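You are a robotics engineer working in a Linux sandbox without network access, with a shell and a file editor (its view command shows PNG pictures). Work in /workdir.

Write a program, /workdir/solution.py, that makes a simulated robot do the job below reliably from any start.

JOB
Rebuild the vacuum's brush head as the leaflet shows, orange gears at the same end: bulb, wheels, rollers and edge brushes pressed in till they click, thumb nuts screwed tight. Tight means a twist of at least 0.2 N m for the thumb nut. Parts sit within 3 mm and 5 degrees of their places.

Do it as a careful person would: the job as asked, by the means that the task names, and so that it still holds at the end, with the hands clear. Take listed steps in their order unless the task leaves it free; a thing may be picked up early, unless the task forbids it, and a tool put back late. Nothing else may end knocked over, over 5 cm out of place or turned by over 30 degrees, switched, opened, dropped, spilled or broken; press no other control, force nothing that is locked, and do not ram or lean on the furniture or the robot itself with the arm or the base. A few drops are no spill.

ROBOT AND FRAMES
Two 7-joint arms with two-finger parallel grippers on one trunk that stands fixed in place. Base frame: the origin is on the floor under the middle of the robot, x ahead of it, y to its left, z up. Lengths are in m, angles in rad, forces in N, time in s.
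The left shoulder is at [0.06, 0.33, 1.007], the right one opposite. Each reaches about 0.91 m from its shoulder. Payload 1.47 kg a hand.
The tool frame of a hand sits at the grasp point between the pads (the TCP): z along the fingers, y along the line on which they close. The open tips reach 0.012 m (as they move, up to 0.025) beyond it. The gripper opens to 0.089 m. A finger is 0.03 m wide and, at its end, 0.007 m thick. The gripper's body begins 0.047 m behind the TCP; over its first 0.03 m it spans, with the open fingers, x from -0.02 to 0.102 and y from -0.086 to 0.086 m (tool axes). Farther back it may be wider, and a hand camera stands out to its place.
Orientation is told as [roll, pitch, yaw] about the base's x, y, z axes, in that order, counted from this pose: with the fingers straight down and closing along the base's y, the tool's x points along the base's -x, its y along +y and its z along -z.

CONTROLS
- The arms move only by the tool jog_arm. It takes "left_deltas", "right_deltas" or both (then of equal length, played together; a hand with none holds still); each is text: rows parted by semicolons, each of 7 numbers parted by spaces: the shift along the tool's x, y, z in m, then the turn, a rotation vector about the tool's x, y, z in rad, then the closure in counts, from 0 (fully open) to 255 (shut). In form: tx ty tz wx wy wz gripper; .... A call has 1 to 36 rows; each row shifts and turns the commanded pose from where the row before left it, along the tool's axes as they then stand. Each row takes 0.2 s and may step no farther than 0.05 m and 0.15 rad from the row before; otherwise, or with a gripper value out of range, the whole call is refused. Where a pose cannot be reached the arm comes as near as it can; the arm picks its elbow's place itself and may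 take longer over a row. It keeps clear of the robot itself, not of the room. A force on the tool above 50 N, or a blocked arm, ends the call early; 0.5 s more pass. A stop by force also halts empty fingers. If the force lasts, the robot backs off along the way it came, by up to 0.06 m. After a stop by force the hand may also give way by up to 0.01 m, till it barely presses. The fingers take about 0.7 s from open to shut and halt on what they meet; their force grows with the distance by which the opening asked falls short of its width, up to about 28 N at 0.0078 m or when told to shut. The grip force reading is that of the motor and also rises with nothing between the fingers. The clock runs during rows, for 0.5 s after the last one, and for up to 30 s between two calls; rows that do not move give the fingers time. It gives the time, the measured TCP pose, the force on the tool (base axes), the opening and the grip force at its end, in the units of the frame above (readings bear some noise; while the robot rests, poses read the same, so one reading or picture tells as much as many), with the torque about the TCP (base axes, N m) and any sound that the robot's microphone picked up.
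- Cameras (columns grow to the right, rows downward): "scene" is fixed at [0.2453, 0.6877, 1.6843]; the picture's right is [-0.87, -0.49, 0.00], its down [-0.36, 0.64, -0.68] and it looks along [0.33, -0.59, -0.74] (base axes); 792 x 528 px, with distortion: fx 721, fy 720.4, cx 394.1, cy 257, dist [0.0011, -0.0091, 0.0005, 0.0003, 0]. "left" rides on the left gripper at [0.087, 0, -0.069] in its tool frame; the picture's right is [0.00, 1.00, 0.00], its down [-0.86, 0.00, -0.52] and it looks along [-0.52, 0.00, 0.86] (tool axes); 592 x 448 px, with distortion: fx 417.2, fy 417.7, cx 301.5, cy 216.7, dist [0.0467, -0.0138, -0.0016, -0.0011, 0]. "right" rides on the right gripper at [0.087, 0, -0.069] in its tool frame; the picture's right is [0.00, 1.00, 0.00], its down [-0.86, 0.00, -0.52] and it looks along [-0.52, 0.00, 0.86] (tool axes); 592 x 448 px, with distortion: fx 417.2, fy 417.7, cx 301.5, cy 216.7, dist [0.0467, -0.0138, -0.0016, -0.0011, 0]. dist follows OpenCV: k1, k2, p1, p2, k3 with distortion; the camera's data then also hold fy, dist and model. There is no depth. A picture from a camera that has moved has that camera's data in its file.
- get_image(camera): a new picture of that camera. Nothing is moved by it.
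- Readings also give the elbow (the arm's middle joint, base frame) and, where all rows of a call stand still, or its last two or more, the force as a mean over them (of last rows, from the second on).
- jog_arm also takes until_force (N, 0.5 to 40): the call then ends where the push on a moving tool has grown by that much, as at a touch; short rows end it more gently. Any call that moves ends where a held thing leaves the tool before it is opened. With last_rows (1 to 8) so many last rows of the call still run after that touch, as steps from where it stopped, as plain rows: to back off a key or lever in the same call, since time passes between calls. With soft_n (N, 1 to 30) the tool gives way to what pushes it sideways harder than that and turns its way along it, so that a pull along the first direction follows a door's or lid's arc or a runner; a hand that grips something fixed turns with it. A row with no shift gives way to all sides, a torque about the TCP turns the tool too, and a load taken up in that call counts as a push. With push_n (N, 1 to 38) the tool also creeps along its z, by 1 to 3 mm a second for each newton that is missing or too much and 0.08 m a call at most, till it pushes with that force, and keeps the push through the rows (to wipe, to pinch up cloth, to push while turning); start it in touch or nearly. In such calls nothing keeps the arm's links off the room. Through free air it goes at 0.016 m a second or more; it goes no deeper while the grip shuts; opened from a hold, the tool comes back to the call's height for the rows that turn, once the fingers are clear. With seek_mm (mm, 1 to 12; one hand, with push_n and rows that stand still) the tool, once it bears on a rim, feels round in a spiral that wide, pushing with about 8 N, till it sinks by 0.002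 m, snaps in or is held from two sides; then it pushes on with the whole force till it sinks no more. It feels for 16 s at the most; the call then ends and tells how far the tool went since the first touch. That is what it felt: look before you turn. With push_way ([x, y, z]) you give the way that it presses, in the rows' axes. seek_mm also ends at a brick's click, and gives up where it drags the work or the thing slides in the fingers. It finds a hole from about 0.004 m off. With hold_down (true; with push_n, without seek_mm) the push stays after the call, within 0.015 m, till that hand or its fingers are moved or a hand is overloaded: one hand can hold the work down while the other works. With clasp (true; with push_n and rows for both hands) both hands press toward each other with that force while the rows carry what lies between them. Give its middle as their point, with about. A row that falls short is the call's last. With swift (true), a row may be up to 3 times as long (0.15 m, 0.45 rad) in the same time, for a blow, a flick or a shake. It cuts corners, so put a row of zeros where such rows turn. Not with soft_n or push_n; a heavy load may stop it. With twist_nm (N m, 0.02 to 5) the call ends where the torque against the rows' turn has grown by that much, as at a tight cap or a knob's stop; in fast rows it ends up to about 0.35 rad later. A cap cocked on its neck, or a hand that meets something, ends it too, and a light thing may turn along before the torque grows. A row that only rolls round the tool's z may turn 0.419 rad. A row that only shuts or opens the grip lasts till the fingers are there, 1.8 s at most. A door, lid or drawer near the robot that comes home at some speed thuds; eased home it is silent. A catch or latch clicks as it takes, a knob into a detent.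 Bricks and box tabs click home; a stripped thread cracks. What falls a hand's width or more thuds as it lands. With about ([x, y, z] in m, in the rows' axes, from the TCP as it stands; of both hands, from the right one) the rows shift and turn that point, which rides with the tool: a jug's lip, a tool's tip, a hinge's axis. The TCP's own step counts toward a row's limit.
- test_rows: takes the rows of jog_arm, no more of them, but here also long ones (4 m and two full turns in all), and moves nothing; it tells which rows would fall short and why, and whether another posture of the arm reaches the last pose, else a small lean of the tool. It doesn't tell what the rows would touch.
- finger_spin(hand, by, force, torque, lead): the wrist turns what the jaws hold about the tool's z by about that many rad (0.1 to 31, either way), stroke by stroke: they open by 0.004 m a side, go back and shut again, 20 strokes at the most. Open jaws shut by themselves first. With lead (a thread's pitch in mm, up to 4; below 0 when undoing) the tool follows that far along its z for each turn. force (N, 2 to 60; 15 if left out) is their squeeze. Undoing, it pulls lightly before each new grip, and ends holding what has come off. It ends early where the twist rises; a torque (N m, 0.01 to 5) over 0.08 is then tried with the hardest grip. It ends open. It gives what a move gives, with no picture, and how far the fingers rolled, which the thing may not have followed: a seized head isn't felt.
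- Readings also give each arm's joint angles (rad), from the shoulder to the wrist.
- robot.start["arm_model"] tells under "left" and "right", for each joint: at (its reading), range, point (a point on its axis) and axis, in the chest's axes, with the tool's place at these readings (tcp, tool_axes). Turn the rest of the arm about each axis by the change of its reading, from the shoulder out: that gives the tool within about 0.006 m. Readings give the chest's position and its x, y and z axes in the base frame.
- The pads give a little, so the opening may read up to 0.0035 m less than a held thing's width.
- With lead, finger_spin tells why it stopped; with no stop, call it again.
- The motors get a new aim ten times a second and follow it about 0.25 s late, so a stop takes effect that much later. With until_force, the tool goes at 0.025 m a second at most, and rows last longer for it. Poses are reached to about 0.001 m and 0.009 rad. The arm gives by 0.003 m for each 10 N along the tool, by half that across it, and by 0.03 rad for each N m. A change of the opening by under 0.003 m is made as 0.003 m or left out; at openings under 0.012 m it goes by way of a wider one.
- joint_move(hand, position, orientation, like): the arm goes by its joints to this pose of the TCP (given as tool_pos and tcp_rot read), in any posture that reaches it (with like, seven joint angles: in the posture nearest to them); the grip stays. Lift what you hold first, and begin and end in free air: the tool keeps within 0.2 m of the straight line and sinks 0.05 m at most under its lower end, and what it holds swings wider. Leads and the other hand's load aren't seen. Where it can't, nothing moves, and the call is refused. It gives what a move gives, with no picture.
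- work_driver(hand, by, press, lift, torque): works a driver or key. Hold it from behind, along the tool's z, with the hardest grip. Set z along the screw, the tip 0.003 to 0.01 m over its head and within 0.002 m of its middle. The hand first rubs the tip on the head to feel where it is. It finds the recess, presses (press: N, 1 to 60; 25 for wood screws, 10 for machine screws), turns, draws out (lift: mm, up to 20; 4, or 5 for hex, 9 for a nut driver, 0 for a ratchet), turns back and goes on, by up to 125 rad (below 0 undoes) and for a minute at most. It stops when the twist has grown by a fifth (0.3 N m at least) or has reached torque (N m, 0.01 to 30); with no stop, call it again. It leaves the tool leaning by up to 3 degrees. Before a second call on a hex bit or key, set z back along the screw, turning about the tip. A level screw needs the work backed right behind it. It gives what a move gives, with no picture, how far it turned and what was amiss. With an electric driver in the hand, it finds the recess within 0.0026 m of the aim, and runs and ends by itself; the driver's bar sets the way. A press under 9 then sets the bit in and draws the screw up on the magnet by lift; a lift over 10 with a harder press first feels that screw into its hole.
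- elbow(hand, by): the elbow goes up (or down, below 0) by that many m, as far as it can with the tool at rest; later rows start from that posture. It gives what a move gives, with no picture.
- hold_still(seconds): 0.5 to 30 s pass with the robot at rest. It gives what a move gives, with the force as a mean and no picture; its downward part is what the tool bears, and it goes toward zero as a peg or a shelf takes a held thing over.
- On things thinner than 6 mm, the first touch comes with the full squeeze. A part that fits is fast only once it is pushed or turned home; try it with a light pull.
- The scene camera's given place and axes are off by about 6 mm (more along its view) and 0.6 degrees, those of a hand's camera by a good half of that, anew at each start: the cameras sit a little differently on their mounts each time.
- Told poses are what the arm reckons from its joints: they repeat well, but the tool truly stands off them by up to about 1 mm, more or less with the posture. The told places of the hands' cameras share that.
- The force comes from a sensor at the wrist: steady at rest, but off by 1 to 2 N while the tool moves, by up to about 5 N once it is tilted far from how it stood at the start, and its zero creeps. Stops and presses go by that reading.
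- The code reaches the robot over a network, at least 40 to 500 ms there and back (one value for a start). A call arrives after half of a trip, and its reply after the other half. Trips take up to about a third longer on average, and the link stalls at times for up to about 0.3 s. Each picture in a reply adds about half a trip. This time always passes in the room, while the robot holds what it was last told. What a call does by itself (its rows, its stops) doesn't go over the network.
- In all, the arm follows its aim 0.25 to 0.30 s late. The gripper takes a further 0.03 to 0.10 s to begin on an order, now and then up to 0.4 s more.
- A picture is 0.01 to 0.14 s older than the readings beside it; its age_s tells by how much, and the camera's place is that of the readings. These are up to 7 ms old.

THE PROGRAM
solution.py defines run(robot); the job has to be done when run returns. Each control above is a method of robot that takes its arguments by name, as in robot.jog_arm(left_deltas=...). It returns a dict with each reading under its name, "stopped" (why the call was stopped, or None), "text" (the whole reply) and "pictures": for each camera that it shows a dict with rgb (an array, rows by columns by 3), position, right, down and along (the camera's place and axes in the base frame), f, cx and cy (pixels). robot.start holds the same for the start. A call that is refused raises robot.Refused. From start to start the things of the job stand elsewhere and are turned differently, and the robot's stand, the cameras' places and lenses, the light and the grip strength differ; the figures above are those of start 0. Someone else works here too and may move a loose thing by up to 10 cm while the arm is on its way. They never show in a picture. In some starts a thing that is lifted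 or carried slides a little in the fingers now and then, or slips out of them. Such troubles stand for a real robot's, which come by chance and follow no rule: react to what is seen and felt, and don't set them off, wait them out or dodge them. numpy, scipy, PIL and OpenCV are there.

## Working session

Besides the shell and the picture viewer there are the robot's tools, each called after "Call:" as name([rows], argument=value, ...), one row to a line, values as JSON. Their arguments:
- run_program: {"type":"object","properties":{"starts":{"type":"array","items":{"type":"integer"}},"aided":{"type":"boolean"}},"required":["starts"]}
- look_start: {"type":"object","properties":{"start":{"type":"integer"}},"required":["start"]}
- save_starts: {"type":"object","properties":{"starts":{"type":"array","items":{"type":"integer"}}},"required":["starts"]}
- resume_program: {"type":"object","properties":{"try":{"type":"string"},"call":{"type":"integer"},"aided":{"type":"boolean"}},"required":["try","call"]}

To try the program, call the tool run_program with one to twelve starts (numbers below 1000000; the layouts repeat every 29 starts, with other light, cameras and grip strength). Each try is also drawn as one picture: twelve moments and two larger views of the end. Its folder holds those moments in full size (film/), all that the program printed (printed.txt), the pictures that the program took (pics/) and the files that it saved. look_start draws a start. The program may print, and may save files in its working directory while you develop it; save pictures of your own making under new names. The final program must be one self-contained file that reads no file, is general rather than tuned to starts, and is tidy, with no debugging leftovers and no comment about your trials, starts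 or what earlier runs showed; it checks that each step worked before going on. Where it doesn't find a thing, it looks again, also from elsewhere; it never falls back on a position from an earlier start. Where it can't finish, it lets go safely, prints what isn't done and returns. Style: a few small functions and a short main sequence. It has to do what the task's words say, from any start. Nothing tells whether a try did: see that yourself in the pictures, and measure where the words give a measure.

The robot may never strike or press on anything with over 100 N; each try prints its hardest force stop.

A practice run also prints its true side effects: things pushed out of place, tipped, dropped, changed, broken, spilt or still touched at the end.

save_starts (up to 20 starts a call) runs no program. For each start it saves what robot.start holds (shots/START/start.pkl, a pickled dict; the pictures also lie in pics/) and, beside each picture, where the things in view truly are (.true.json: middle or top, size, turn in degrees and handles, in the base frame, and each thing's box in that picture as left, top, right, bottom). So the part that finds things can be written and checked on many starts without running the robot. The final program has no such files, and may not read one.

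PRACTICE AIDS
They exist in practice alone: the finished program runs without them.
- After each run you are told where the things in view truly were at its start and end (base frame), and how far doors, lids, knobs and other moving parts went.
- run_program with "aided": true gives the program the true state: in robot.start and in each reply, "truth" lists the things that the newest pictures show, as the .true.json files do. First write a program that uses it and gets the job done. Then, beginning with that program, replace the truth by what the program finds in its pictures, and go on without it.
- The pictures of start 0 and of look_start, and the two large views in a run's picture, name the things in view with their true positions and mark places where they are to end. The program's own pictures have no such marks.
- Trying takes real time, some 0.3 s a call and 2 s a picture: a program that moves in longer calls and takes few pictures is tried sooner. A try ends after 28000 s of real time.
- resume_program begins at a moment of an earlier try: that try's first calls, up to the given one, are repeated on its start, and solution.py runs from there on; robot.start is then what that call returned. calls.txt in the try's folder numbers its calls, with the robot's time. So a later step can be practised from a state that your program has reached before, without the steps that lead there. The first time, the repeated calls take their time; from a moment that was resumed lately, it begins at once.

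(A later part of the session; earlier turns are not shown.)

```bash
cd /workdir && cat src/e_bench.py src/f_drag.py
```

```text
# ---------------------------------------------------------------- finding things

def levelled(pose):
    """A pose set flat on the table."""
    return shift(*pose[:2, 3], TABLE) @ turn(z=yaw_of(pose))


def ground_of(frame):
    """The shell, tray or loose thing that a frame rides on."""
    while frame.base.base is not None:
        frame = frame.base
    return frame


def viewpoint(target, distance, yaw, lean=(0, 0)):
    """The hand pose from which the camera has the target in the free part of its picture."""
    pose = hand_pose([0, 0, 0], yaw, lean)
    return shift(*target - carry(pose @ MOUNT, unit(np.array([0, -0.1, 1])) * distance)) @ pose


class Bench:
    """The arms, and what is known of the things on the table."""

    def __init__(self, robot):
        self.arms = Arm(robot, "left"), Arm(robot, "right")
        self.table = Frame(local=shift(z=TABLE))
        self.shell = Thing("shell", SHELL, self.table)
        self.trays = Thing("drive tray", DRIVE_TRAY, self.table), Thing("sole tray", SOLE_TRAY, self.table)
        self.parts = parts_in_order(self.shell, *self.trays)
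        self.plate = next(part for part in self.parts if part.name == "sole plate")
        self.known, self.edge = [], None

    def fixtures(self, thing):
        """A thing with the parts that are held fast on it."""
        fast = [part for part in self.parts if not part.loose and thing in (part.base, part.base.base) and part is not thing]
        return [thing] + [each for part in fast for each in self.fixtures(part)]

    def others(self, thing):
        return [other for other in self.known if not other.rides_on(thing)]

    def free_arms(self):
        return [arm for arm in self.arms if not any(part.base is arm for part in self.parts)]

    def take_turn(self, arm):
        """Get the other arm out of the way of this one."""
        for other in self.arms:
            if other is not arm:
                other.park()

    def floor_at(self, part):
        """What a loose part would lie on where it is, and how far above that one's origin."""
        floors = [(tray, 0.0123 if part is self.plate else 0.004) for tray in self.trays] + [(self.shell, 0.0042), (self.plate, 0.003)]
        return [(self.table, 0), *[(base, height) for base, height in floors if base is not part and base in self.known
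                                   and (np.abs(inv(base.pose) @ part.pose)[:2, 3] < base.shape.skin.max(0)[:2]).all()]][-1]

    def bed(self, thing, eye):
        """Move a loose part along the line of sight from that pose, till it lies on what is under it."""
        for _ in range(3 * thing.loose):
            base, height = self.floor_at(thing)
            sight = (thing.pose - eye)[:3, 3]
            over = carry(inv(base.pose) @ thing.pose, thing.shape.skin)[:, 2].min() - height
            thing.put(shift(*sight * -over / sight[2]) @ thing.pose, base)

    def has_room(self, thing):
        """Whether a part, where it is thought to be, stays out of the other parts."""
        return thing not in self.parts or all(other.shape.distance(carry(inv(other.pose), [thing.pose[:3, 3]])) > 0.005
                                              for other in self.others(thing) if other in self.parts and not thing.rides_on(other))

    def match(self, view, thing, starts, span, sweep):
        """Put a thing where it best fits a picture, near one of these poses; tell the support."""
        shown, results = self.fixtures(thing), [(0, thing.pose, thing.base)]
        scene, cell = list({*self.known, *shown}), np.clip(min(span, thing.shape.radius) / 25, 0.0015, 0.006)
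        for start in starts:
            thing.put(start, thing.base)
            self.bed(thing, raised(start, 1))
            for pose in search(view, thing, shown, span, sweep, cell, count=3 if span < 0.03 else 5 if cell > 0.003 else 12):
                thing.put(pose, thing.base)
                self.bed(thing, view.camera)
                if span > 0.03 and self.has_room(thing):
                    thing.put(search(view, thing, shown, 1.4 * cell, min(sweep, 0.06), 0.0015)[0], thing.base)
                if self.has_room(thing):
                    fit([view], shown, scene, {thing: (3, 3, 0.4, 0.5, 0.5, 2) if thing in self.parts else (3, 3, 1, 0.15, 0.15, 2)})
                    results.append((support(view, shown, scene), thing.pose, thing.base))
        score, pose, base = max(results, key=lambda result: result[0])
        thing.put(pose, base)
        return score

    def sees(self, view, thing, starts, span, sweep, least):
        """Whether a thing is matched with that much support; if not, its pose stays as it was."""
        before = thing.pose, thing.base
        if self.match(view, thing, starts, span, sweep) > least:
            thing.put(min((thing.pose @ at(yaw=yaw) for yaw in thing.turns), key=lambda pose: apart(pose, before[0])[1]), thing.base)
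            return True
        thing.put(*before)
        return False

    def spot(self, view, thing, point, span):
        """Search a picture round a point for a thing, lying or standing in any turn."""
        rests = [shift(*point[:2], TABLE) @ rest for rest in thing.rests]
        return self.sees(view, thing, rests, span, 0 if thing.name == "thumb nut" else np.pi, thing.sure)

    def overview(self, arm, y):
        self.take_turn(arm)
        arm.travel(hand_pose([0.62, y, TABLE + 0.43], np.pi, (0, -0.58)), opening=0.089)
        return arm.look()

    def find(self, thing, views=()):
        """Search the whole table for a thing: in the given overviews, then in new ones."""
        last = thing.pose[1, 3]
        stands = sorted([(arm, arm.sign * y) for arm in self.free_arms() for y in (0.05, 0.25, 0.45)], key=lambda stand: abs(stand[1] - last))
        for view in itertools.chain(views, (self.overview(*stand) for stand in stands)):
            if self.spot(view, thing, (0.68, view.camera[1, 3]), 0.25):
                self.known = [other for other in self.known if other not in self.fixtures(thing)] + self.fixtures(thing)
                return
        raise Trouble(f"the {thing.name} is nowhere to be seen")

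    def follow(self, view, thing):
        """Correct the pose of the shell or a tray from a picture that should show it; tell whether it did."""
        return (self.sees(view, thing, [levelled(thing.pose)], 0.012, 0.06, 0.8 * thing.sure)
                or self.spot(view, thing, thing.pose[:2, 3], 0.13))

    def locate(self, view, part):
        """Correct a resting part's pose from a picture that should show it, or else search for it."""
        ground = ground_of(part)
        if ground is not part:
            self.follow(view, ground)
        if self.spot(view, part, part.pose[:2, 3], 0.015) if part.loose else self.sees(view, part, [part.pose], 0.012, 0.03, 0.3):
            return
        before = ground.pose
        if ground is not part:
            self.find(ground)
        if apart(ground.pose, before)[0] < 0.01:
            part.loose = True
            self.find(part, [view])

    def front_edge(self, view):
        """Where the table ends towards the robot: the first sharp, straight change of tone in front of the trays."""
        x, y, _ = view.camera[:3, 3]
        xs = np.arange(min(tray.pose[0, 3] for tray in self.trays) - 0.17, x - 0.25, -0.002)
        strips = [view.pixels([(x, y + aside, TABLE) for aside in np.linspace(-0.15, 0.15, 31)]) for x in xs]
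        tones = sample(view.tones, np.array(strips))
        change = np.median(np.linalg.norm(tones[3:] - tones[:-3], axis=2), axis=1)
        return xs[(change > 0.6 * change.max()).argmax() + 2]

    def survey(self):
        """Find everything, and learn how the cameras sit."""
        for arm in self.arms:
            arm.settle(arm.home)
        left, right = [[self.overview(arm, arm.sign * y) for y in (0.33, 0.05)] for arm in self.arms]
        self.find(self.shell, [left[1], right[1]])
        for arm in self.arms[::-1]:
            if not self.calibrate(arm):
                self.find(self.shell)
                self.calibrate(arm)
        self.find(self.trays[0], left + right)
        self.find(self.trays[1], right + left)
        for part in self.parts:
            if part.loose:
                self.find(part, right)
        self.edge = np.mean([self.front_edge(view) for view in (left[1], right[1])])

    def calibrate(self, arm):
        """Learn how the camera sits on the hand, from looks at the shell with the hand turned and leant."""
        self.take_turn(arm)
        shell, views, bearing = self.shell, [], arm.bearing(self.shell.pose)
        for swing, least in (-1.7, 0), (-0.85, 0.4), (0, 0), (0.85, 0.4), (1.7, 0):
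            poses = [viewpoint(carry(shell.pose, [0, 0, 0.02]), 0.25, bearing + np.pi + swing, lean * np.array([np.sin(bearing), -np.cos(bearing)]))
                     for lean in np.arange(least, 1, 0.1)]
            arm.travel(next(pose for pose in poses if arm.reaches(pose)), opening=0.089)
            views.append(arm.look())

        def matched(view):
            return self.match(view, shell, [levelled(shell.pose)], 0.018, 0.06)

        def merit(mount):
            arm.mount.local = mount
            return matched(views[1]) + matched(views[3])

        arm.mount.local = max((MOUNT @ at(z=out) for out in range(-12, 13, 4)), key=merit)
        for _ in range(2):
            places = [shell.pose[:3, 3] for view in views if matched(view) is not None]
            errors = np.vstack([np.c_[np.eye(3), view.tool[:3, :3]] for view in views] + [np.eye(6)[2]])
            place, offset = np.linalg.lstsq(errors, np.r_[np.concatenate(places), TABLE], rcond=None)[0].reshape(2, 3)
            arm.mount.local = shift(*-offset) @ arm.mount.local
            shell.put(levelled(shift(*place) @ turn(z=yaw_of(shell.pose))), self.table)
            fit(views, [shell], self.known, {shell: (5, 5, 1, 0.1, 0.1, 3), arm.mount: (5, 5, 5, 1, 1, 1)}, (5, 4, 3, 2.5, 2, 2, 2))
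        return min(support(view, [shell], self.known) for view in views) > 0.47

    def clearance(self, pose, opening, things):
        """How near a hand in that pose comes to the table or to these things."""
        shape = hand_shape(round(opening / MM))
        return min(gap(shape, pose, things), carry(pose, shape.skin)[:, 2].min() - TABLE)


# ---------------------------------------------------------------- sliding the shell and the trays within reach

FACING = -np.pi / 2          # the yaw at which the shell and the trays are worked on


def hold_of(grip, flip=0, tilt=0):
    """The hand's pose in the frame of the part that it grips."""
    return at(*grip.spot, grip.yaw + flip) @ turn(y=np.radians(tilt)) @ shift(z=grip.tips * MM + tip_reach(grip.width * MM)) @ DOWN


def handles(bench, thing):
    """Grasps on a thing's walls, in its own frame."""
    x, y = np.array([0.1385, 0.0935] if thing is bench.shell else thing.shape.skin.max(0)[:2] - 0.0015)
    tips = 0.03 if thing is bench.shell else 0.0055
    spots = [(s * x, along * y, 90) for s in (-1, 1) for along in (-0.72, -0.3, 0.2, 0.6)]
    spots += [(along * x, s * y, 0) for s in (-1, 1) for along in (-0.7, -0.35, 0, 0.35, 0.7)]
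    grasps = [shift(x, y, tips + tip_reach(0)) @ at(yaw=yaw + flip) @ DOWN for x, y, yaw in spots for flip in (0, 180)]
    if bench.plate.base is thing is bench.shell:
        return [bench.plate.local @ hold_of(bench.plate.grips[0], flip) for flip in (0, 180)]
    return [grasp for grasp in grasps if thing.shape.distance(carry(grasp, [[0, 0, tip_reach(0) - 0.001]])) < 0]


def route(start, *goals):
    """Poses on the table in short steps from start through the goals."""
    poses = [start]
    for goal in goals:
        last = poses[-1]
        way, angle = (goal - last)[:3, 3], wrap(yaw_of(goal) - yaw_of(last))
        count = int(max(np.linalg.norm(way) / 0.03, abs(angle) / 0.25)) + 1
        poses += [nudge(last, np.r_[way, 0, 0, angle] * k / count) for k in range(1, count + 1)]
    return poses


def best_pull(bench, thing, poses):
    """The arm and handle that take a thing farthest along these poses, and how many of them."""
    pulls = []
    for handle in handles(bench, thing):
        room = bench.clearance(thing.pose @ handle, 0.018, [other for other in bench.known if other is not thing])
        if room > 0.001 and bench.clearance(raised(thing.pose @ handle, 0.003), 0.018, [thing]) > 0.003:
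            for arm in bench.free_arms():
                count = len(list(itertools.takewhile(lambda pose: arm.reaches(pose @ handle), poses)))
                if count > 1 and arm.reaches(raised(poses[0] @ handle, 0.11), raised(poses[count - 1] @ handle, 0.11)):
                    lever = abs(np.cross(poses[0][:3, :3] @ handle[:3, 3], unit((poses[count - 1] - poses[0])[:3, 3]))[2])
                    effort = lever + np.linalg.norm((poses[0] @ handle)[:3, 3] - arm.shoulder) + 0.02 * abs(arm.posture(poses[0] @ handle)[6])
                    pulls.append((count - effort, arm, handle, count))
    if not pulls:
        raise Trouble(f"no hand can get hold of the {thing.name}")
    return max(pulls, key=lambda pull: pull[0])[1:]


def slide(bench, thing, goal, via=None):
    """Slide the shell or a tray over the table to a pose, holding it by a wall, in as many pulls as it takes."""
    for _ in range(7):
        distance, angle = apart(thing.pose, goal)
        if distance < 0.012 and angle < 0.09:
            return
        start = levelled(thing.pose)
        poses = route(start, *([via(start)] if via else []), goal)
        arm, handle, count = best_pull(bench, thing, poses)
        bench.take_turn(arm)
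        arm.travel(raised(start @ handle, 0.11), opening=0.06)
        if not bench.follow(arm.look(), thing):
            bench.find(thing)
        elif apart(thing.pose, start)[0] < 0.025:
            grasp = levelled(thing.pose) @ handle
            arm.move(raised(grasp, 0.06), raised(grasp, 0.035), opening=0.018)
            if arm.move(grasp, until_force=5):
                arm.move(opening=0)
                arm.move(*[pose @ handle for pose in poses[1:count]], pace=0.016)
                thing.put(arm.pose @ inv(handle), bench.table)
                arm.move(opening=0.018)
            arm.travel(raised(arm.aim, 0.11))
            arm.move(opening=0.06)
            if not bench.follow(arm.look(), thing):
                bench.find(thing)
    raise Trouble(f"the {thing.name} would not slide into place")


def facing(x, y):
    return shift(x, y, TABLE) @ turn(z=FACING)


def bring_trays(bench):
    """Slide the trays within reach, and apart to make room for the shell."""
    (drive, sole), plate = bench.trays, bench.plate
    slide(bench, drive, facing(0.63, max(drive.pose[1, 3], 0.365)))
    slide(bench, sole, facing(min(sole.pose[0, 3], 0.735 - plate.local[1, 3] * (plate.base is sole)), min(sole.pose[1, 3], -0.385)))


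def bring_shell(bench, inset, y):
    """Slide the shell to the table's front."""
    goal = facing(bench.edge + inset, y)

    def room_to_turn(start):
        if apart(start, goal)[1] < 0.5:
            return start
        return shift(min(start[0, 3], bench.edge + 0.14), np.clip(start[1, 3], -0.04, 0.04), TABLE) @ turn(z=yaw_of(start))

    slide(bench, bench.shell, goal, room_to_turn)
```

```bash
cd /workdir && cat src/g_parts.py
```

```text
# ---------------------------------------------------------------- planning a part's move

LOOK = 0.075                 # how far over a grasp or a seat the hand stops to look

# grasp is the hand's pose in the part's frame, placed the part's in the site's; the openings are to take it and to let it go.
Plan = namedtuple("Plan", "arm grip grasp source site placed openings")


def best_stance(bench, arm, part, site, hold, width):
    """Of the turns that leave a part the same, the best for a hand that holds it at a site: cost, turn and opening."""
    stances, outward = [], (site.pose - ground_of(site).pose)[:3, 3] * [1, 1, 0]
    for yaw in part.turns:
        hand = site.pose @ at(yaw=yaw) @ hold
        angles = arm.posture(hand) if hand[2, 2] < -0.4 else None
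        if angles is not None and arm.reaches(raised(hand, max(LOOK, HOVER - hand[2, 3]))):
            for margin in 0.008, 0.004, 0.0025:
                room = bench.clearance(hand, width + 2 * margin, bench.others(part))
                if room > 0.001:
                    cramp = 200 * (0.004 - min(room, margin, 0.004)) - 10 * margin
                    strain = 0.05 * abs(angles[6]) + max(0.9 - angles[3], 0) + 3 * max(0.6 - angles[5], 0)
                    stances.append((cramp + strain + 1.5 * outward @ hand[:3, 0], at(yaw=yaw), width + 2 * margin))
                    if room >= 0.004:
                        break
    return min(stances, key=lambda stance: stance[0], default=None)


def plan_move(bench, part, sites, tilts):
    """The arm and the grasp that take a part from where it is to one of the sites, if there is any."""
    plans, source = [], Frame(part.base, part.local)
    for rank, tilt in enumerate(tilts):
        for arm, grip, flip in itertools.product(bench.arms, part.grips, [0] if 180 in part.turns else [0, 180]):
            hold = hold_of(grip, flip, tilt)
            take = best_stance(bench, arm, part, part, hold, grip.width * MM)
            for site in sites if take else []:
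                give = best_stance(bench, arm, part, site, hold, grip.width * MM)
                if give:
                    cost = take[0] + give[0] + 0.4 * rank + 0.3 * part.grips.index(grip)
                    plans.append((cost, Plan(arm, grip, take[1] @ hold, source, site, give[1] @ inv(take[1]), (take[2], give[2]))))
        if any(cost < 0.4 * rank + 1 for cost, _ in plans):
            break
    return min(plans, key=lambda plan: plan[0], default=(0, None))[1]


def spare_sites(bench, part, attitude, yaws):
    """Free places on the sole tray where a part may be set down in that attitude."""
    height = 0.004 - carry(attitude, part.shape.skin)[:, 2].min()
    spots = [Frame(bench.trays[1], at(x, -15, height / MM)) for x in (-35, 35)]
    parts = [other for other in bench.others(part) if other in bench.parts]
    return [Frame(spot.base, spot.local @ at(yaw=yaw) @ attitude)
            for spot in spots if gap(part.shape, spot.pose, parts) > 0.015 for yaw in yaws]


def next_move(bench, part):
    """Take a part to its seat; if it lies on its side, stand it up first, or else lay it where that can be done."""
    if part.pose[2, 2] > 0.7:
        plan = plan_move(bench, part, [part.seat], (0, 10, -10, 20, -20, 30, 40))
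    else:
        plan = (plan_move(bench, part, spare_sites(bench, part, turn(y=-0.26), range(0, 360, 45)), (70, -35))
                or plan_move(bench, part, spare_sites(bench, part, turn(y=-np.pi / 2), (0, 180)), (90, -90, -70)))
    if not plan:
        raise Trouble(f"no hand can take the {part.name} to its place")
    return plan


# ---------------------------------------------------------------- picking and placing

def approach(bench, part):
    """Plan a part's move and bring the hand over it, till a picture from there shows it where it was expected."""
    for _ in range(5):
        plan, expected = next_move(bench, part), part.pose
        over = raised(expected @ plan.grasp, LOOK)
        bench.take_turn(plan.arm)
        plan.arm.travel(over, opening=0.06)
        bench.locate(plan.arm.look(), part)
        if (apart(part.pose, expected) < [0.006, 0.15]).all() and apart(plan.arm.pose, over)[0] < 0.01:
            return plan
    raise Trouble(f"the {part.name} is never where it was last seen")


def pick(part, plan):
    arm, grasp, ideal = plan.arm, part.pose @ plan.grasp, inv(plan.grasp)
    arm.move(raised(grasp, 0.035), opening=plan.openings[0])
    if not arm.move(grasp, until_force=5) and apart(arm.pose, grasp)[0] > 0.003:
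        raise Trouble(f"the fingers met something on their way to the {part.name}")
    arm.move(opening=0)
    if not arm.holds(plan.grip.width * MM):
        raise Trouble(f"the fingers did not get hold of the {part.name}")
    part.base, part.local = arm, shift(*(inv(arm.pose) @ part.pose - ideal)[:3, 3] * [1, 0, 1]) @ ideal
    arm.rise(0.025, pace=0.006)


def held_pose(part, plan, lift=0):
    """Where the hand has to be for the part in it to be that far over its site."""
    return raised(plan.site.pose @ plan.placed @ inv(part.local), lift)


def height_of(part, plan):
    return (part.pose - plan.site.pose)[2, 3]


def check_hold(bench, view, part, plan):
    """Make sure that a part is still in the fingers, and notice if it has slid there."""
    if not plan.arm.holds(plan.grip.width * MM):
        raise Trouble(f"the {part.name} slipped out of the fingers")
    results = [(support([view], [part], bench.known) + 0.2, part.local)]
    for part.local in [part.local] + search([view], part, [part], 0.012, 0.2, 0.001, Y, count=3):
        fit([view], [part], bench.known, {part: (1.5, 0.3, 2, 1, 3, 0.7)})
        results.append((support([view], [part], bench.known), part.local))
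    part.local = max(results, key=lambda result: result[0])[1]


def line_up(bench, part, plan):
    """Bring a held part just over its site, by sight."""
    arm, ground = plan.arm, ground_of(plan.site)
    for _ in range(4):
        over = held_pose(part, plan, LOOK)
        if not arm.reaches(over):
            raise Trouble(f"the place for the {part.name} is out of reach")
        bench.take_turn(arm)
        arm.travel(over)
        view = arm.look()
        check_hold(bench, view, part, plan)
        if not bench.follow(view, ground):
            bench.find(ground)
        elif apart(over, held_pose(part, plan, LOOK))[0] < 0.015:
            break
    entry = next(lift for lift in np.arange(0, 1, 0.002) if gap(part.shape, raised(plan.site.pose, lift), bench.others(part)) > 0.003)
    arm.move(held_pose(part, plan, entry + 0.004))
    fit([arm.look()], bench.fixtures(ground), bench.known, {ground: (1, 1, 0.3, 0.1, 0.1, 0.4)})
    arm.move(held_pose(part, plan, entry))


def lower(part, plan):
    """Lower a held part straight down till it bears; tell how far over its site it stays."""
    plan.arm.move(raised(plan.arm.aim, -height_of(part, plan) - 0.005), pace=0.002, until_force=4)
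    return height_of(part, plan)


def rub(part, plan, reach):
    """Rub a held part lightly round on what it bears on, so that it drops into an opening nearby."""
    start, swing = plan.arm.pose, 0.7 * reach / max(part.shape.radius, 0.05)
    plan.arm.push(4, *[nudge(start, size * np.array([reach * np.cos(0.8 * k), reach * np.sin(0.8 * k), 0, 0, 0, swing * np.sin(0.5 * k)]))
                       for k, size in enumerate(np.r_[np.linspace(0.4, 1, 23), 0])])
    plan.arm.ease()


def insert(bench, part, plan):
    """Get a held part down into its seat."""
    arm, clicks = plan.arm, plan.arm.clicks
    bottom = 0.0095 if part.name == "thumb nut" else 0
    line_up(bench, part, plan)
    for reach, tolerance in (0, 0.003), (0.002, 0.003), (0.003, 0.003), (0.004, 0.0055):
        if reach:
            rub(part, plan, reach)
        if lower(part, plan) < bottom + tolerance or arm.clicks > clicks:
            return
    raise Trouble(f"the {part.name} would not go into its seat")


def let_go(part, plan):
    part.put(plan.site.pose @ plan.placed, plan.site.base)
    part.loose = plan.site is not part.seat
    plan.arm.move(opening=plan.openings[1])
    plan.arm.rise(0.026, pace=0.005)


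def set_down(bench, part, plan):
    line_up(bench, part, plan)
    lower(part, plan)
    let_go(part, plan)


# ---------------------------------------------------------------- making parts fast

def press(part, plan):
    """Press on a part with the shut fingers, harder and harder, till it clicks."""
    arm, clicks = plan.arm, plan.arm.clicks
    over = raised(part.pose @ plan.grasp, 0.026)
    arm.move(over, opening=0)
    arm.move(raised(over, -0.03), pace=0.003, until_force=4)
    for newtons in 15, 24, 32, 38, 42, 45, 47, 48, 48:
        if newtons <= 38:
            arm.push(newtons, shift(*(over - arm.pose)[:2, 3], 0) @ arm.pose, soft_n=1)
        else:
            arm.rise(min(np.linalg.norm(arm.read("wrist_force")) - newtons, 0) / 1800, pace=0.001)
        if arm.clicks > clicks:
            break
    arm.ease()
    arm.move(raised(over, 0.01), pace=0.01)


def screw(arm):
    """Run a nut down its stud; tell whether it came tight, and only after several turns."""
    rolled = 0
    for _ in range(5):
        arm.note(arm.robot.finger_spin(hand=arm.side, by=31, force=25, torque=0.3, lead=1.0))
        arm.aim, rolled = arm.pose, rolled + arm.reply.get("fingers rolled", 0)
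        if arm.reply["stopped"]:
            break
    return "torque asked" in (arm.reply["stopped"] or "") and rolled > 20


def inspect(bench, part, plan):
    """Whether a part is seen to sit in its seat, looked at from one side or another."""
    arm = plan.arm
    for swing in 0.7, -0.7, 0:
        pose = nudge(raised(part.pose @ plan.grasp, LOOK), np.eye(6)[5] * swing)
        if arm.reaches(pose):
            arm.travel(pose, opening=0.06)
            view = arm.look()
            if not bench.follow(view, bench.shell):
                bench.find(bench.shell)
            elif bench.sees(view, part):
                return True
    return False


def fasten(bench, part, plan):
    """Put a held part into its seat, press or screw it home, and check that it stays there."""
    arm, clicks = plan.arm, plan.arm.clicks
    insert(bench, part, plan)
    tight = part.name != "thumb nut" or screw(arm)
    let_go(part, plan)
    for _ in range(3 * part.clicks):
        if arm.clicks == clicks:
            press(part, plan)
    if not inspect(bench, part, plan):
        part.loose = True
        raise Trouble(f"the {part.name} did not stay in its seat")
    if not tight or part.clicks and arm.clicks == clicks:
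        print(f"Not sure: the {part.name} sits in its seat, but gave no sign of being fast.")


# ---------------------------------------------------------------- the job

def arrange(bench, part):
    """Slide the trays and the shell to where one arm reaches both this part and its seat."""
    bring_trays(bench)
    if part in bench.parts[:bench.parts.index(bench.plate)]:
        bring_shell(bench, 0.095, 0.06)
    else:
        bring_shell(bench, 0.083, -0.07)


def regroup(bench, part, plan):
    """After a mishap, note whether the part is still held, and lift the hands clear."""
    if part.base in bench.arms and not part.base.holds(plan.grip.width * MM):
        part.put(part.pose, bench.table)
        part.loose = True
    for arm in bench.arms:
        if arm.closure == 255 and part.base is not arm:
            arm.move(opening=min(arm.read("gripper_width") + 0.008, 0.089))
        if arm.pose[2, 3] < HOVER - 0.01:
            arm.rise(0.03, pace=0.006)
            arm.rise(max(HOVER - arm.pose[2, 3], 0))


def install(bench, part):
    """Take a part to its seat and make it fast; after a mishap, go on from where things then are."""
    plan = None
    for _ in range(8):
        try:
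            arrange(bench, part)
            if part.base not in bench.arms:
                plan = approach(bench, part)
                pick(part, plan)
            if plan.site is part.seat:
                return fasten(bench, part, plan)
            set_down(bench, part, plan)
        except Trouble as trouble:
            print(f"Mishap: {trouble}.")
            regroup(bench, part, plan)
    if part.base in bench.arms:
        set_down(bench, part, plan._replace(site=plan.source, placed=np.eye(4), openings=plan.openings[::-1]))
    raise Trouble(f"the {part.name} could not be fitted")


def put_trays_back(bench, places):
    """Slide the shell to the middle between the trays' own places, and the trays onto those."""
    inner_edges = [carry(place, tray.shape.skin)[:, 1] for tray, place in zip(bench.trays, places)]
    bring_shell(bench, 0.13, (inner_edges[0].min() + inner_edges[1].max()) / 2)
    for tray, place in zip(bench.trays, places):
        slide(bench, tray, place)


def run(robot):
    bench = Bench(robot)
    todo = [f"fit the {part.name}" for part in bench.parts] + ["put the trays back"]
    try:
        bench.survey()
        places = [levelled(tray.pose, TABLE) for tray in bench.trays]
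        for part in bench.parts:
            install(bench, part)
            todo.pop(0)
        put_trays_back(bench, places)
        print("The brush head is rebuilt.")
    except (Trouble, robot.Refused) as trouble:
        print(f"Stopped: {trouble}. Not done: {', '.join(todo)}.")
    for arm in bench.arms:
        arm.rise(max(HOVER + 0.05 - arm.pose[2, 3], 0))
```

```bash
cd /workdir && cat dev/tr.py dev/logwrap.py dev/build.sh dev/brief.py dev/off.py dev/ov.py dev/ed.py dev/ex10.py dev/e1.py; cat /tmp/t8.py; ls runs; nproc; free -g
```

```text
# ---- development only: tracing and checkpoints
def _wrap(cls, name, fmt):
    f = getattr(cls, name) if cls else globals()[name]
    def g(*a, **k):
        r = f(*a, **k); trace('    ' + name, fmt(r, *a, **k)); return r
    setattr(cls, name, g) if cls else globals().__setitem__(name, g)
def _show(P):
    s = steps(P); return np.round(np.r_[s[:3] * 1e3, np.degrees(s[3:])], 1).tolist()
def _true(p):
    T = [t for t in _TRUTH[0] or [] if p.name.split()[-1] in t['name'] and 'tray' not in t['name']]
    if not T: return ''
    t = min(T, key=lambda t: np.linalg.norm(t['centre'] - p.pose[:3, 3]))
    return 'true %s yaw %s tilt %s' % (np.round((t['centre'] - p.pose[:3, 3]) * 1e3, 1).tolist(), t['yaw'], t['tilt'])
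_TRUTH = [None]
_wrap(Bench, 'match', lambda r, s, v, t, st, sp, sw: '%s span %.3f -> %.2f %s' % (t.name, sp, r, _show(t.local)) if sp != 0.018 else '.')
_wrap(Bench, 'calibrate', lambda r, s, a: (r, _show(inv(MOUNT) @ a.mount.local), _show(s.shell.local)))
_wrap(Bench, 'sees', lambda r, s, v, p: '%s %s %.2f local %s %s' % (p.name, r, support([v], [p], s.known), _show(p.local), _true(p)))
_wrap(Bench, 'locate', lambda r, s, v, p: '%s local %s %s' % (p.name, _show(p.local), _true(p)))
_wrap(None, 'next_move', lambda r, b, p: '=== %s %s %s grasp %s open %s %s' % (p.name, r.arm.side, tuple(r.grip), _show(r.grasp @ DOWN), np.round(r.openings, 3), '' if r.site is p.seat else 'SPARE %s' % _show(r.site.local)))
def _frames(b): return [b.table, b.shell, *b.trays, *b.parts, *b.arms, *[a.mount for a in b.arms], *[p.seat for p in b.parts]]
def save(b, tag=''):
    F = _frames(b); ix = lambda f: None if f is None else [i for i, g in enumerate(F) if g is f][0]
    r = b.arms[0].robot
    st = dict(frames=[(ix(f.base), f.local, getattr(f, 'loose', None)) for f in F], known=[ix(f) for f in b.known],
              arms=[(a.aim, a.closure) for a in b.arms], start={k: v for k, v in _START[0].items() if k != 'pictures'},
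              extra={k: v for k, v in b.__dict__.items() if k in ('edge', 'origins')})
    _pk.dump(st, open('state%d.pkl' % r._n, 'wb')); trace('--- state', r._n, tag)
_START = [None]
def load(robot, path):
    st = _pk.load(open(path, 'rb')); now = robot.start; robot.start = _START[0] = st['start']; b = Bench(robot); F = _frames(b)
    for f, (base, local, loose) in zip(F[:-len(b.parts)], st['frames']):
        f.base, f.local = None if base is None else F[base], local
        if loose is not None: f.loose = loose
    b.known = [F[i] for i in st['known']]; b.__dict__.update(st['extra']); robot._n = int(path.split('state')[-1][:-4])
    for a, (aim, cl) in zip(b.arms, st['arms']):
        a.aim, a.closure = aim, cl
        if a.side + '_tool_pos' in now: a.note(now)
        else: a.local = aim
    return b
_hold = check_hold
def check_hold(b, v, p, pl):
    l0, s0 = p.local, support([v], [p], b.known); _hold(b, v, p, pl)
    trace('    check_hold %s %.2f' % (p.name, s0), '' if p.local is l0 else 'SLID %.2f %s' % (support([v], [p], b.known), np.round(np.r_[(p.local - l0)[:3, 3] * 1e3, _show(p.local @ inv(l0))[3:]], 1).tolist()), _true(p))
_wrap(None, 'lower', lambda r, p, pl: '%s HIGH %.1f' % (p.name, r * 1e3))
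_wrap(None, 'rub', lambda r, p, pl, reach: '%s %.3f RUBBED %.1f' % (p.name, reach, height_of(p, pl) * 1e3))
_install = install
def install(b, part):
    save(b, part.name)
    try: _install(b, part)
    except Exception as e:
        import traceback; print('DEV FAIL', part.name, repr(e)); trace(traceback.format_exc())
        if not isinstance(e, Trouble) or part is b.plate: raise
_ptb = put_trays_back
def put_trays_back(b, places):
    b.origins = places; save(b, 'trays'); _ptb(b, places)
_wrap(None, 'slide', lambda r, b, t, *a: '%s %s' % (t.name, _show(t.local)))
_BENCH = [None]
_binit = Bench.__init__
def _binit2(s, r): _binit(s, r); _BENCH[0] = s
Bench.__init__ = _binit2
_sf = []
def snap(n):
    b = _BENCH[0]; F = _frames(b); ix = lambda f: None if f is None else [i for i, g in enumerate(F) if g is f][0]
    if not _sf: _sf.append(open('snaps.pkl', 'wb'))
    _pk.dump((n, dict(frames=[(ix(f.base), f.local, getattr(f, 'loose', None)) for f in F], known=[ix(f) for f in b.known], extra=dict(edge=b.edge))), _sf[0]); _sf[0].flush()


# ---- development only: log every call
import pickle as _pk, time as _tm, builtins as _bi
_tf = []
def trace(*a):
    if not _tf: _tf.append(open('trace.txt', 'w'))
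    _bi.print(*a, file=_tf[0], flush=True)
def print(*a):
    trace(*a); _bi.print(*a)
class _Log:
    def __init__(s, r):
        s._r = r; s.start = r.start; s.Refused = r.Refused; s._n = 0; s._f = open('log.pkl', 'wb'); s._t = _tm.time()
        _pk.dump(('start', {}, s._pack(r.start)), s._f)
    def _pack(s, r):
        r = dict(r); P = {}
        for k, p in (r.get('pictures') or {}).items():
            P[k] = {**p, 'rgb': cv2.imencode('.png', p['rgb'])[1]}
        r['pictures'] = P
        return r
    def __getattr__(s, name):
        def call(**k):
            if s.__dict__.get('_last') == 'get_image': snap(s._n)
            s._last = name; r = getattr(s._r, name)(**k); s._n += 1
            _pk.dump((name, k, s._pack(r)), s._f); s._f.flush()
            h = k.get('hand') or k.get('camera') or ('left' if 'left_deltas' in k else 'right')
            if name == 'get_image': _TRUTH[0] = r.get('truth'); trace('  #%d pic %s  real %.0f' % (s._n, h, _tm.time() - s._t)); return r
            ex = [(a, b) for a, b in r.items() if not a.startswith(('left_', 'right_', 'chest', 'text', 'truth', 'stopped', 'pictures', 'arm_model')) and a != 't' and 'allow' not in a]
            g = lambda n: r.get(h + '_' + n)
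            if g('tool_pos') is None: trace('  #%d %s' % (s._n, name), r.get('text')); return r
            trace('  #%d t%.0f %s %s' % (s._n, r['t'], name[:5], h[0].upper()), {a: b for a, b in k.items() if 'deltas' not in a and a not in ('hand', 'position', 'orientation', 'like', 'push_way')} or '',
                  np.round(np.array(g('tool_pos')) * 1e3 - [0, 0, 750], 1).tolist(), np.round(np.degrees(g('tcp_rot')), 1).tolist(), 'F', g('wrist_force'), 'T', g('ft_torque'), 'w%.1f' % (g('gripper_width') * 1e3), 'f%.0f' % g('finger_force'),
                  'q3 %.2f' % g('joint angles')[2] if abs(g('joint angles')[2]) > 0.4 else '', (r['stopped'] or '').replace('the force on the tool changed by as much as was asked','FORCE').replace('stopped in ','')[:70], ex or '')
            return r
        return call
_run = run
def run(robot):
    _START[0] = robot.start; _run(_Log(robot))
#!/bin/bash
# build.sh [extra files...]: dev build of solution.py with call logging;  build.sh final: the plain one
cd /workdir
if [ "$1" = final ]; then cat src/*.py > solution.py; else cat src/*.py dev/tr.py "$@" dev/logwrap.py > solution.py; fi
python3 -c "import ast;ast.parse(open('/workdir/solution.py').read())" && wc -l solution.py
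import sys,re,glob
for run in sys.argv[1:]:
  for d in sorted(glob.glob('/workdir/runs/%s*'%run)):
    print('=====',d.split('/')[-1]);line='';n=0;t=0
    for l in open(d+'/trace.txt'):
        m=re.match(r'  #(\d+)( t(\d+))?',l)
        if m: n=m[1];t=m[3] or t
        tr=re.search(r'true (\[.*?\]) yaw (\S+) tilt (\S+)',l);tr=(tr[1].replace(' ','') if max(map(abs,eval(tr[1])))>1.5 else '')+('t'+tr[3] if tr[3] not in('0','1','11','12') else '') if tr else ''
        if 'motor' in l or 'plate' in l: tr=''
        if l.startswith('--- state'): print(line);line=l.split('state')[1].strip()+' t%s:'%t
        elif l.startswith('    sees'): line+=' s'+re.search(r'(True|False) (\S+)',l)[2]+tr
        elif l.startswith('    locate'): line+=' L'+tr
        elif l.startswith('    check_hold'): line+=' h'+re.search(r' (-?\d\.\d\d)',l)[1]+tr+(' SLID#%s'%n+re.search(r'SLID (\S+ \[.*?\])',l)[1].replace(', ',',') if 'SLID' in l else '')
        elif 'HIGH' in l: line+=' H'+l.split()[-1]
        elif 'RUBBED' in l: line+=' r'+l.split()[-1]
        elif 'SPARE' in l: line+=' SPARE'
        elif l.startswith('    match'):
            m=re.search(r'match (.*) span (\S+) -> (\S+)',l)
            if m and float(m[2])>0.1 and int(n)>40: line+=' WIDE#%s(%s %s)'%(n,m[1].split()[-1],m[3])
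            elif m and m[2]=='0.012' and float(m[3])<0.5: line+=' low#%s(%s %s)'%(n,m[1].split()[-1],m[3])
        elif 'fingers rolled' in l and l.startswith('  #'): line+=' spin'+re.search(r"rolled', (\S+?)\)",l)[1][:4]+('T' if 'torque asked' in l else '')
        elif not l.startswith(' ') and l.strip(): line+=' >#%s '%n+l.strip()[:70]
        if l.startswith('  #'):
            if 'snap' in l: line+=' SNAP'+re.search(r'F \[.*?, .*?, (.*?)\]',l)[1]
            elif 'heard' in l: line+=' #%s'%n+re.search(r"'heard', '(.*?)'",l)[1].upper()
            if 'passed its limit' in l: line+=' LIMIT#'+n
            if 'left the' in l or 'leaves' in l: line+=' LEFT#'+n
            if 'out of reach' in l: line+=' REACH#'+n
    print(line,'end t%s #%s'%(t,n))
# offline helpers: exec this
import sys,glob,time,json
sys.path.insert(0,'/workdir/dev')
from lg import *
for _f in sorted(glob.glob('/workdir/src/*.py')): exec(compile(open(_f).read(),_f,'exec'))
np.set_printoptions(precision=2,suppress=True,linewidth=200)
def tool_of(r,h): return shift(*r[h+'_tool_pos'])@turn(*Rotation.from_euler('xyz',r[h+'_tcp_rot']).as_rotvec())@DOWN
def view_at(C,n,mounts=None):
    h=C[n][1]['camera'];r=[c[2] for c in C[:n] if h+'_tool_pos' in c[2]][-1];p=unpack(C[n][2])['pictures'][h]
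    v=View(p,mounts[h] if mounts else Frame(local=MOUNT),tool_of(r,h),r[h+'_gripper_width']);v.rgb=p['rgb'];v.truth=C[n][2].get('truth');return v
def overlay(v,shown,scene=None,sc=1.5,label=''):
    im=nice(v.rgb,sc,label)
    for _,t,pts,n in traces([v],shown,scene or shown):
        for u in (v.pixels(carry(t.pose,pts))+0.5)*sc-0.5: cv2.circle(im,(int(u[0]*16),int(u[1]*16)),8,(255,0,255),-1,cv2.LINE_AA,4)
    return im
def show(P): s=steps(P);return np.r_[s[:3]*1e3,np.degrees(s[3:])]
import pickle
def bench_at(run,n):
    st=pickle.load(open(f'/workdir/runs/{run}/state{n}.pkl','rb'))
    class R: start=st['start']
    b=Bench(R());F=[b.table, b.shell, *b.trays, *b.parts, *b.arms, *[a.mount for a in b.arms]]
    seats=[p.seat for p in b.parts]
    for f,(base,local,loose) in zip(F,st['frames']):
        f.base,f.local=None if base is None else F[base],local
        if loose is not None: f.loose=loose
    b.known=[F[i] for i in st['known']];b.__dict__.update(st['extra']);return b
def states(run): return sorted(int(f.split('state')[-1][:-4]) for f in glob.glob(f'/workdir/runs/{run}/state*.pkl'))
_RUNS={}
def snap_at(run,n,b=None):
    """bench as believed after picture n, and that view"""
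    if run not in _RUNS: _RUNS[run]=calls(f'/workdir/runs/{run}/log.pkl'),dict(calls(f'/workdir/runs/{run}/snaps.pkl'))
    C,S=_RUNS[run];st=S[n];off=0
    if 'arm_model' in C[0][2] and C[0][2]['t']==0: start=C[0][2]
    else: start=pickle.load(open('/workdir/runs/017_start3/state33.pkl','rb'))['start'];off=min(S)-[c[0] for c in C].index('get_image')
    class R: pass
    R.start=start
    b=b or Bench(R());F=[b.table, b.shell, *b.trays, *b.parts, *b.arms, *[a.mount for a in b.arms]]
    for f,(base,local,loose) in zip(F,st['frames']):
        f.base,f.local=None if base is None else F[base],local
        if loose is not None: f.loose=loose
    b.known=[F[i] for i in st['known']];b.__dict__.update(st['extra'])
    return b,view_at(C,n-off,{a.side:a.mount for a in b.arms})
# ov.py cols scale [x0,y0,x1,y1] run:n,n : what was believed after these pictures
exec(open('/workdir/dev/off.py').read())
A=sys.argv[3:];sc=float(sys.argv[2]);crop=[int(int(x)*sc) for x in A.pop(0).split(',')] if ':' not in A[0] else None;ims=[]
for a in A:
    run,ns=a.split(':')
    for n in ns.split(','):
        b,v=snap_at(run,int(n));im=overlay(v,b.known,b.known,sc,f'{run} {n}')
        if crop: im=im[crop[1]:crop[3],crop[0]:crop[2]].copy();cv2.putText(im,n,(4,14),0,0.5,(0,255,255),1)
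        ims.append(im)
tile(ims,int(sys.argv[1]))
def sub(p,*pairs):
    s=open(p).read()
    for a,b in pairs:
        assert s.count(a)==1,(p,a,s.count(a)); s=s.replace(a,b)
    open(p,'w').write(s)
def between(p,a,b,new):
    s=open(p).read();i=s.index(a);j=s.index(b,i+1) if b else len(s);open(p,'w').write(s[:i]+new+s[j:])
_pio = parts_in_order
_inst2 = install
def install(b, part):
    if b.parts.index(part) >= 10 and part.name != 'thumb nut': _inst2(b, part)
def tru(r, name):
    return [(np.round(np.array(t['centre']) * 1e3 - [0, 0, 750], 1).tolist(), t['yaw'], t['tilt']) for t in r.get('truth') or [] if name in t['name']]
def resumed(robot, path):
    b = load(robot, path)
    for a in b.arms:
        a.note(robot._r.start); a.aim = a.pose
        w = a.read('gripper_width'); a.closure = 255 if a.read('finger_force') > 10 else round(255 * np.clip(1 - w / 0.089, 0, 1))
    return b
exec(open('/workdir/dev/off.py').read())
_m=Bench.match;last=[0]
def mm(s,*a): last[0]=_m(s,*a);return last[0]
Bench.match=mm
for run in sorted(glob.glob('/workdir/runs/007*')+glob.glob('/workdir/runs/017*'))[int(sys.argv[1])::2]:
    C=calls(run+'/log.pkl')
    class R: start=C[0][2]
    b=Bench(R());P=[n for n in range(1,len(C)) if C[n][0]=='get_image'][:4]
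    V=[view_at(C,n) for n in P];out=[];t0=time.time()
    T=[t for v in V for t in v.truth]
    ex=[Part(p.name,BRUSH if 'brush' in p.name else NUT,b.table,np.eye(4),None,None,p.turns,p.rests[1:],True) for p in (b.parts[12],b.parts[-1])];b.parts+=ex
    for th,vs in [(b.shell,V[1::2]),(b.trays[0],V[:1]),(b.trays[1],V[2:3])]+[(p,V[2:] if p in ex else V[2:3]) for p in b.parts if p.loose]:
        for v in vs:
            ok=b.spot(v,th,[.68,v.camera[1,3],TABLE],.25)
            t=min([t for t in T if th.name in t['name']],key=lambda t:np.linalg.norm(t['centre'][:2]-th.pose[:2,3]),default=None)
            out.append('%s%s %.2f%s'%('x' if th in ex else '',th.name.split()[-1],last[0],'' if th in ex else '(%.0f)'%(1e3*np.linalg.norm(t['centre'][:2]-th.pose[:2,3])) if t else '?'))
        if th not in ex: b.known+=b.fixtures(th)
    print(run[-11:],' '.join(out),round(time.time()-t0),flush=True)
002_start1
004_start0
005_start0
006_start0
007_start1
007_start10
007_start2
007_start3
007_start4
007_start5
007_start6
007_start7
008_start0
008_start10
008_start3
008_start5
009_start0
010_start0
010_start3
011_start3
012_start3
013_start0
013_start1
013_start2
013_start4
014_start0
015_start0
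016_start0
017_start0
017_start1
017_start10
017_start3
2
               total        used        free      shared  buff/cache   available
Mem:               3           0           3           0           0           3
Swap:              0           0           0
```

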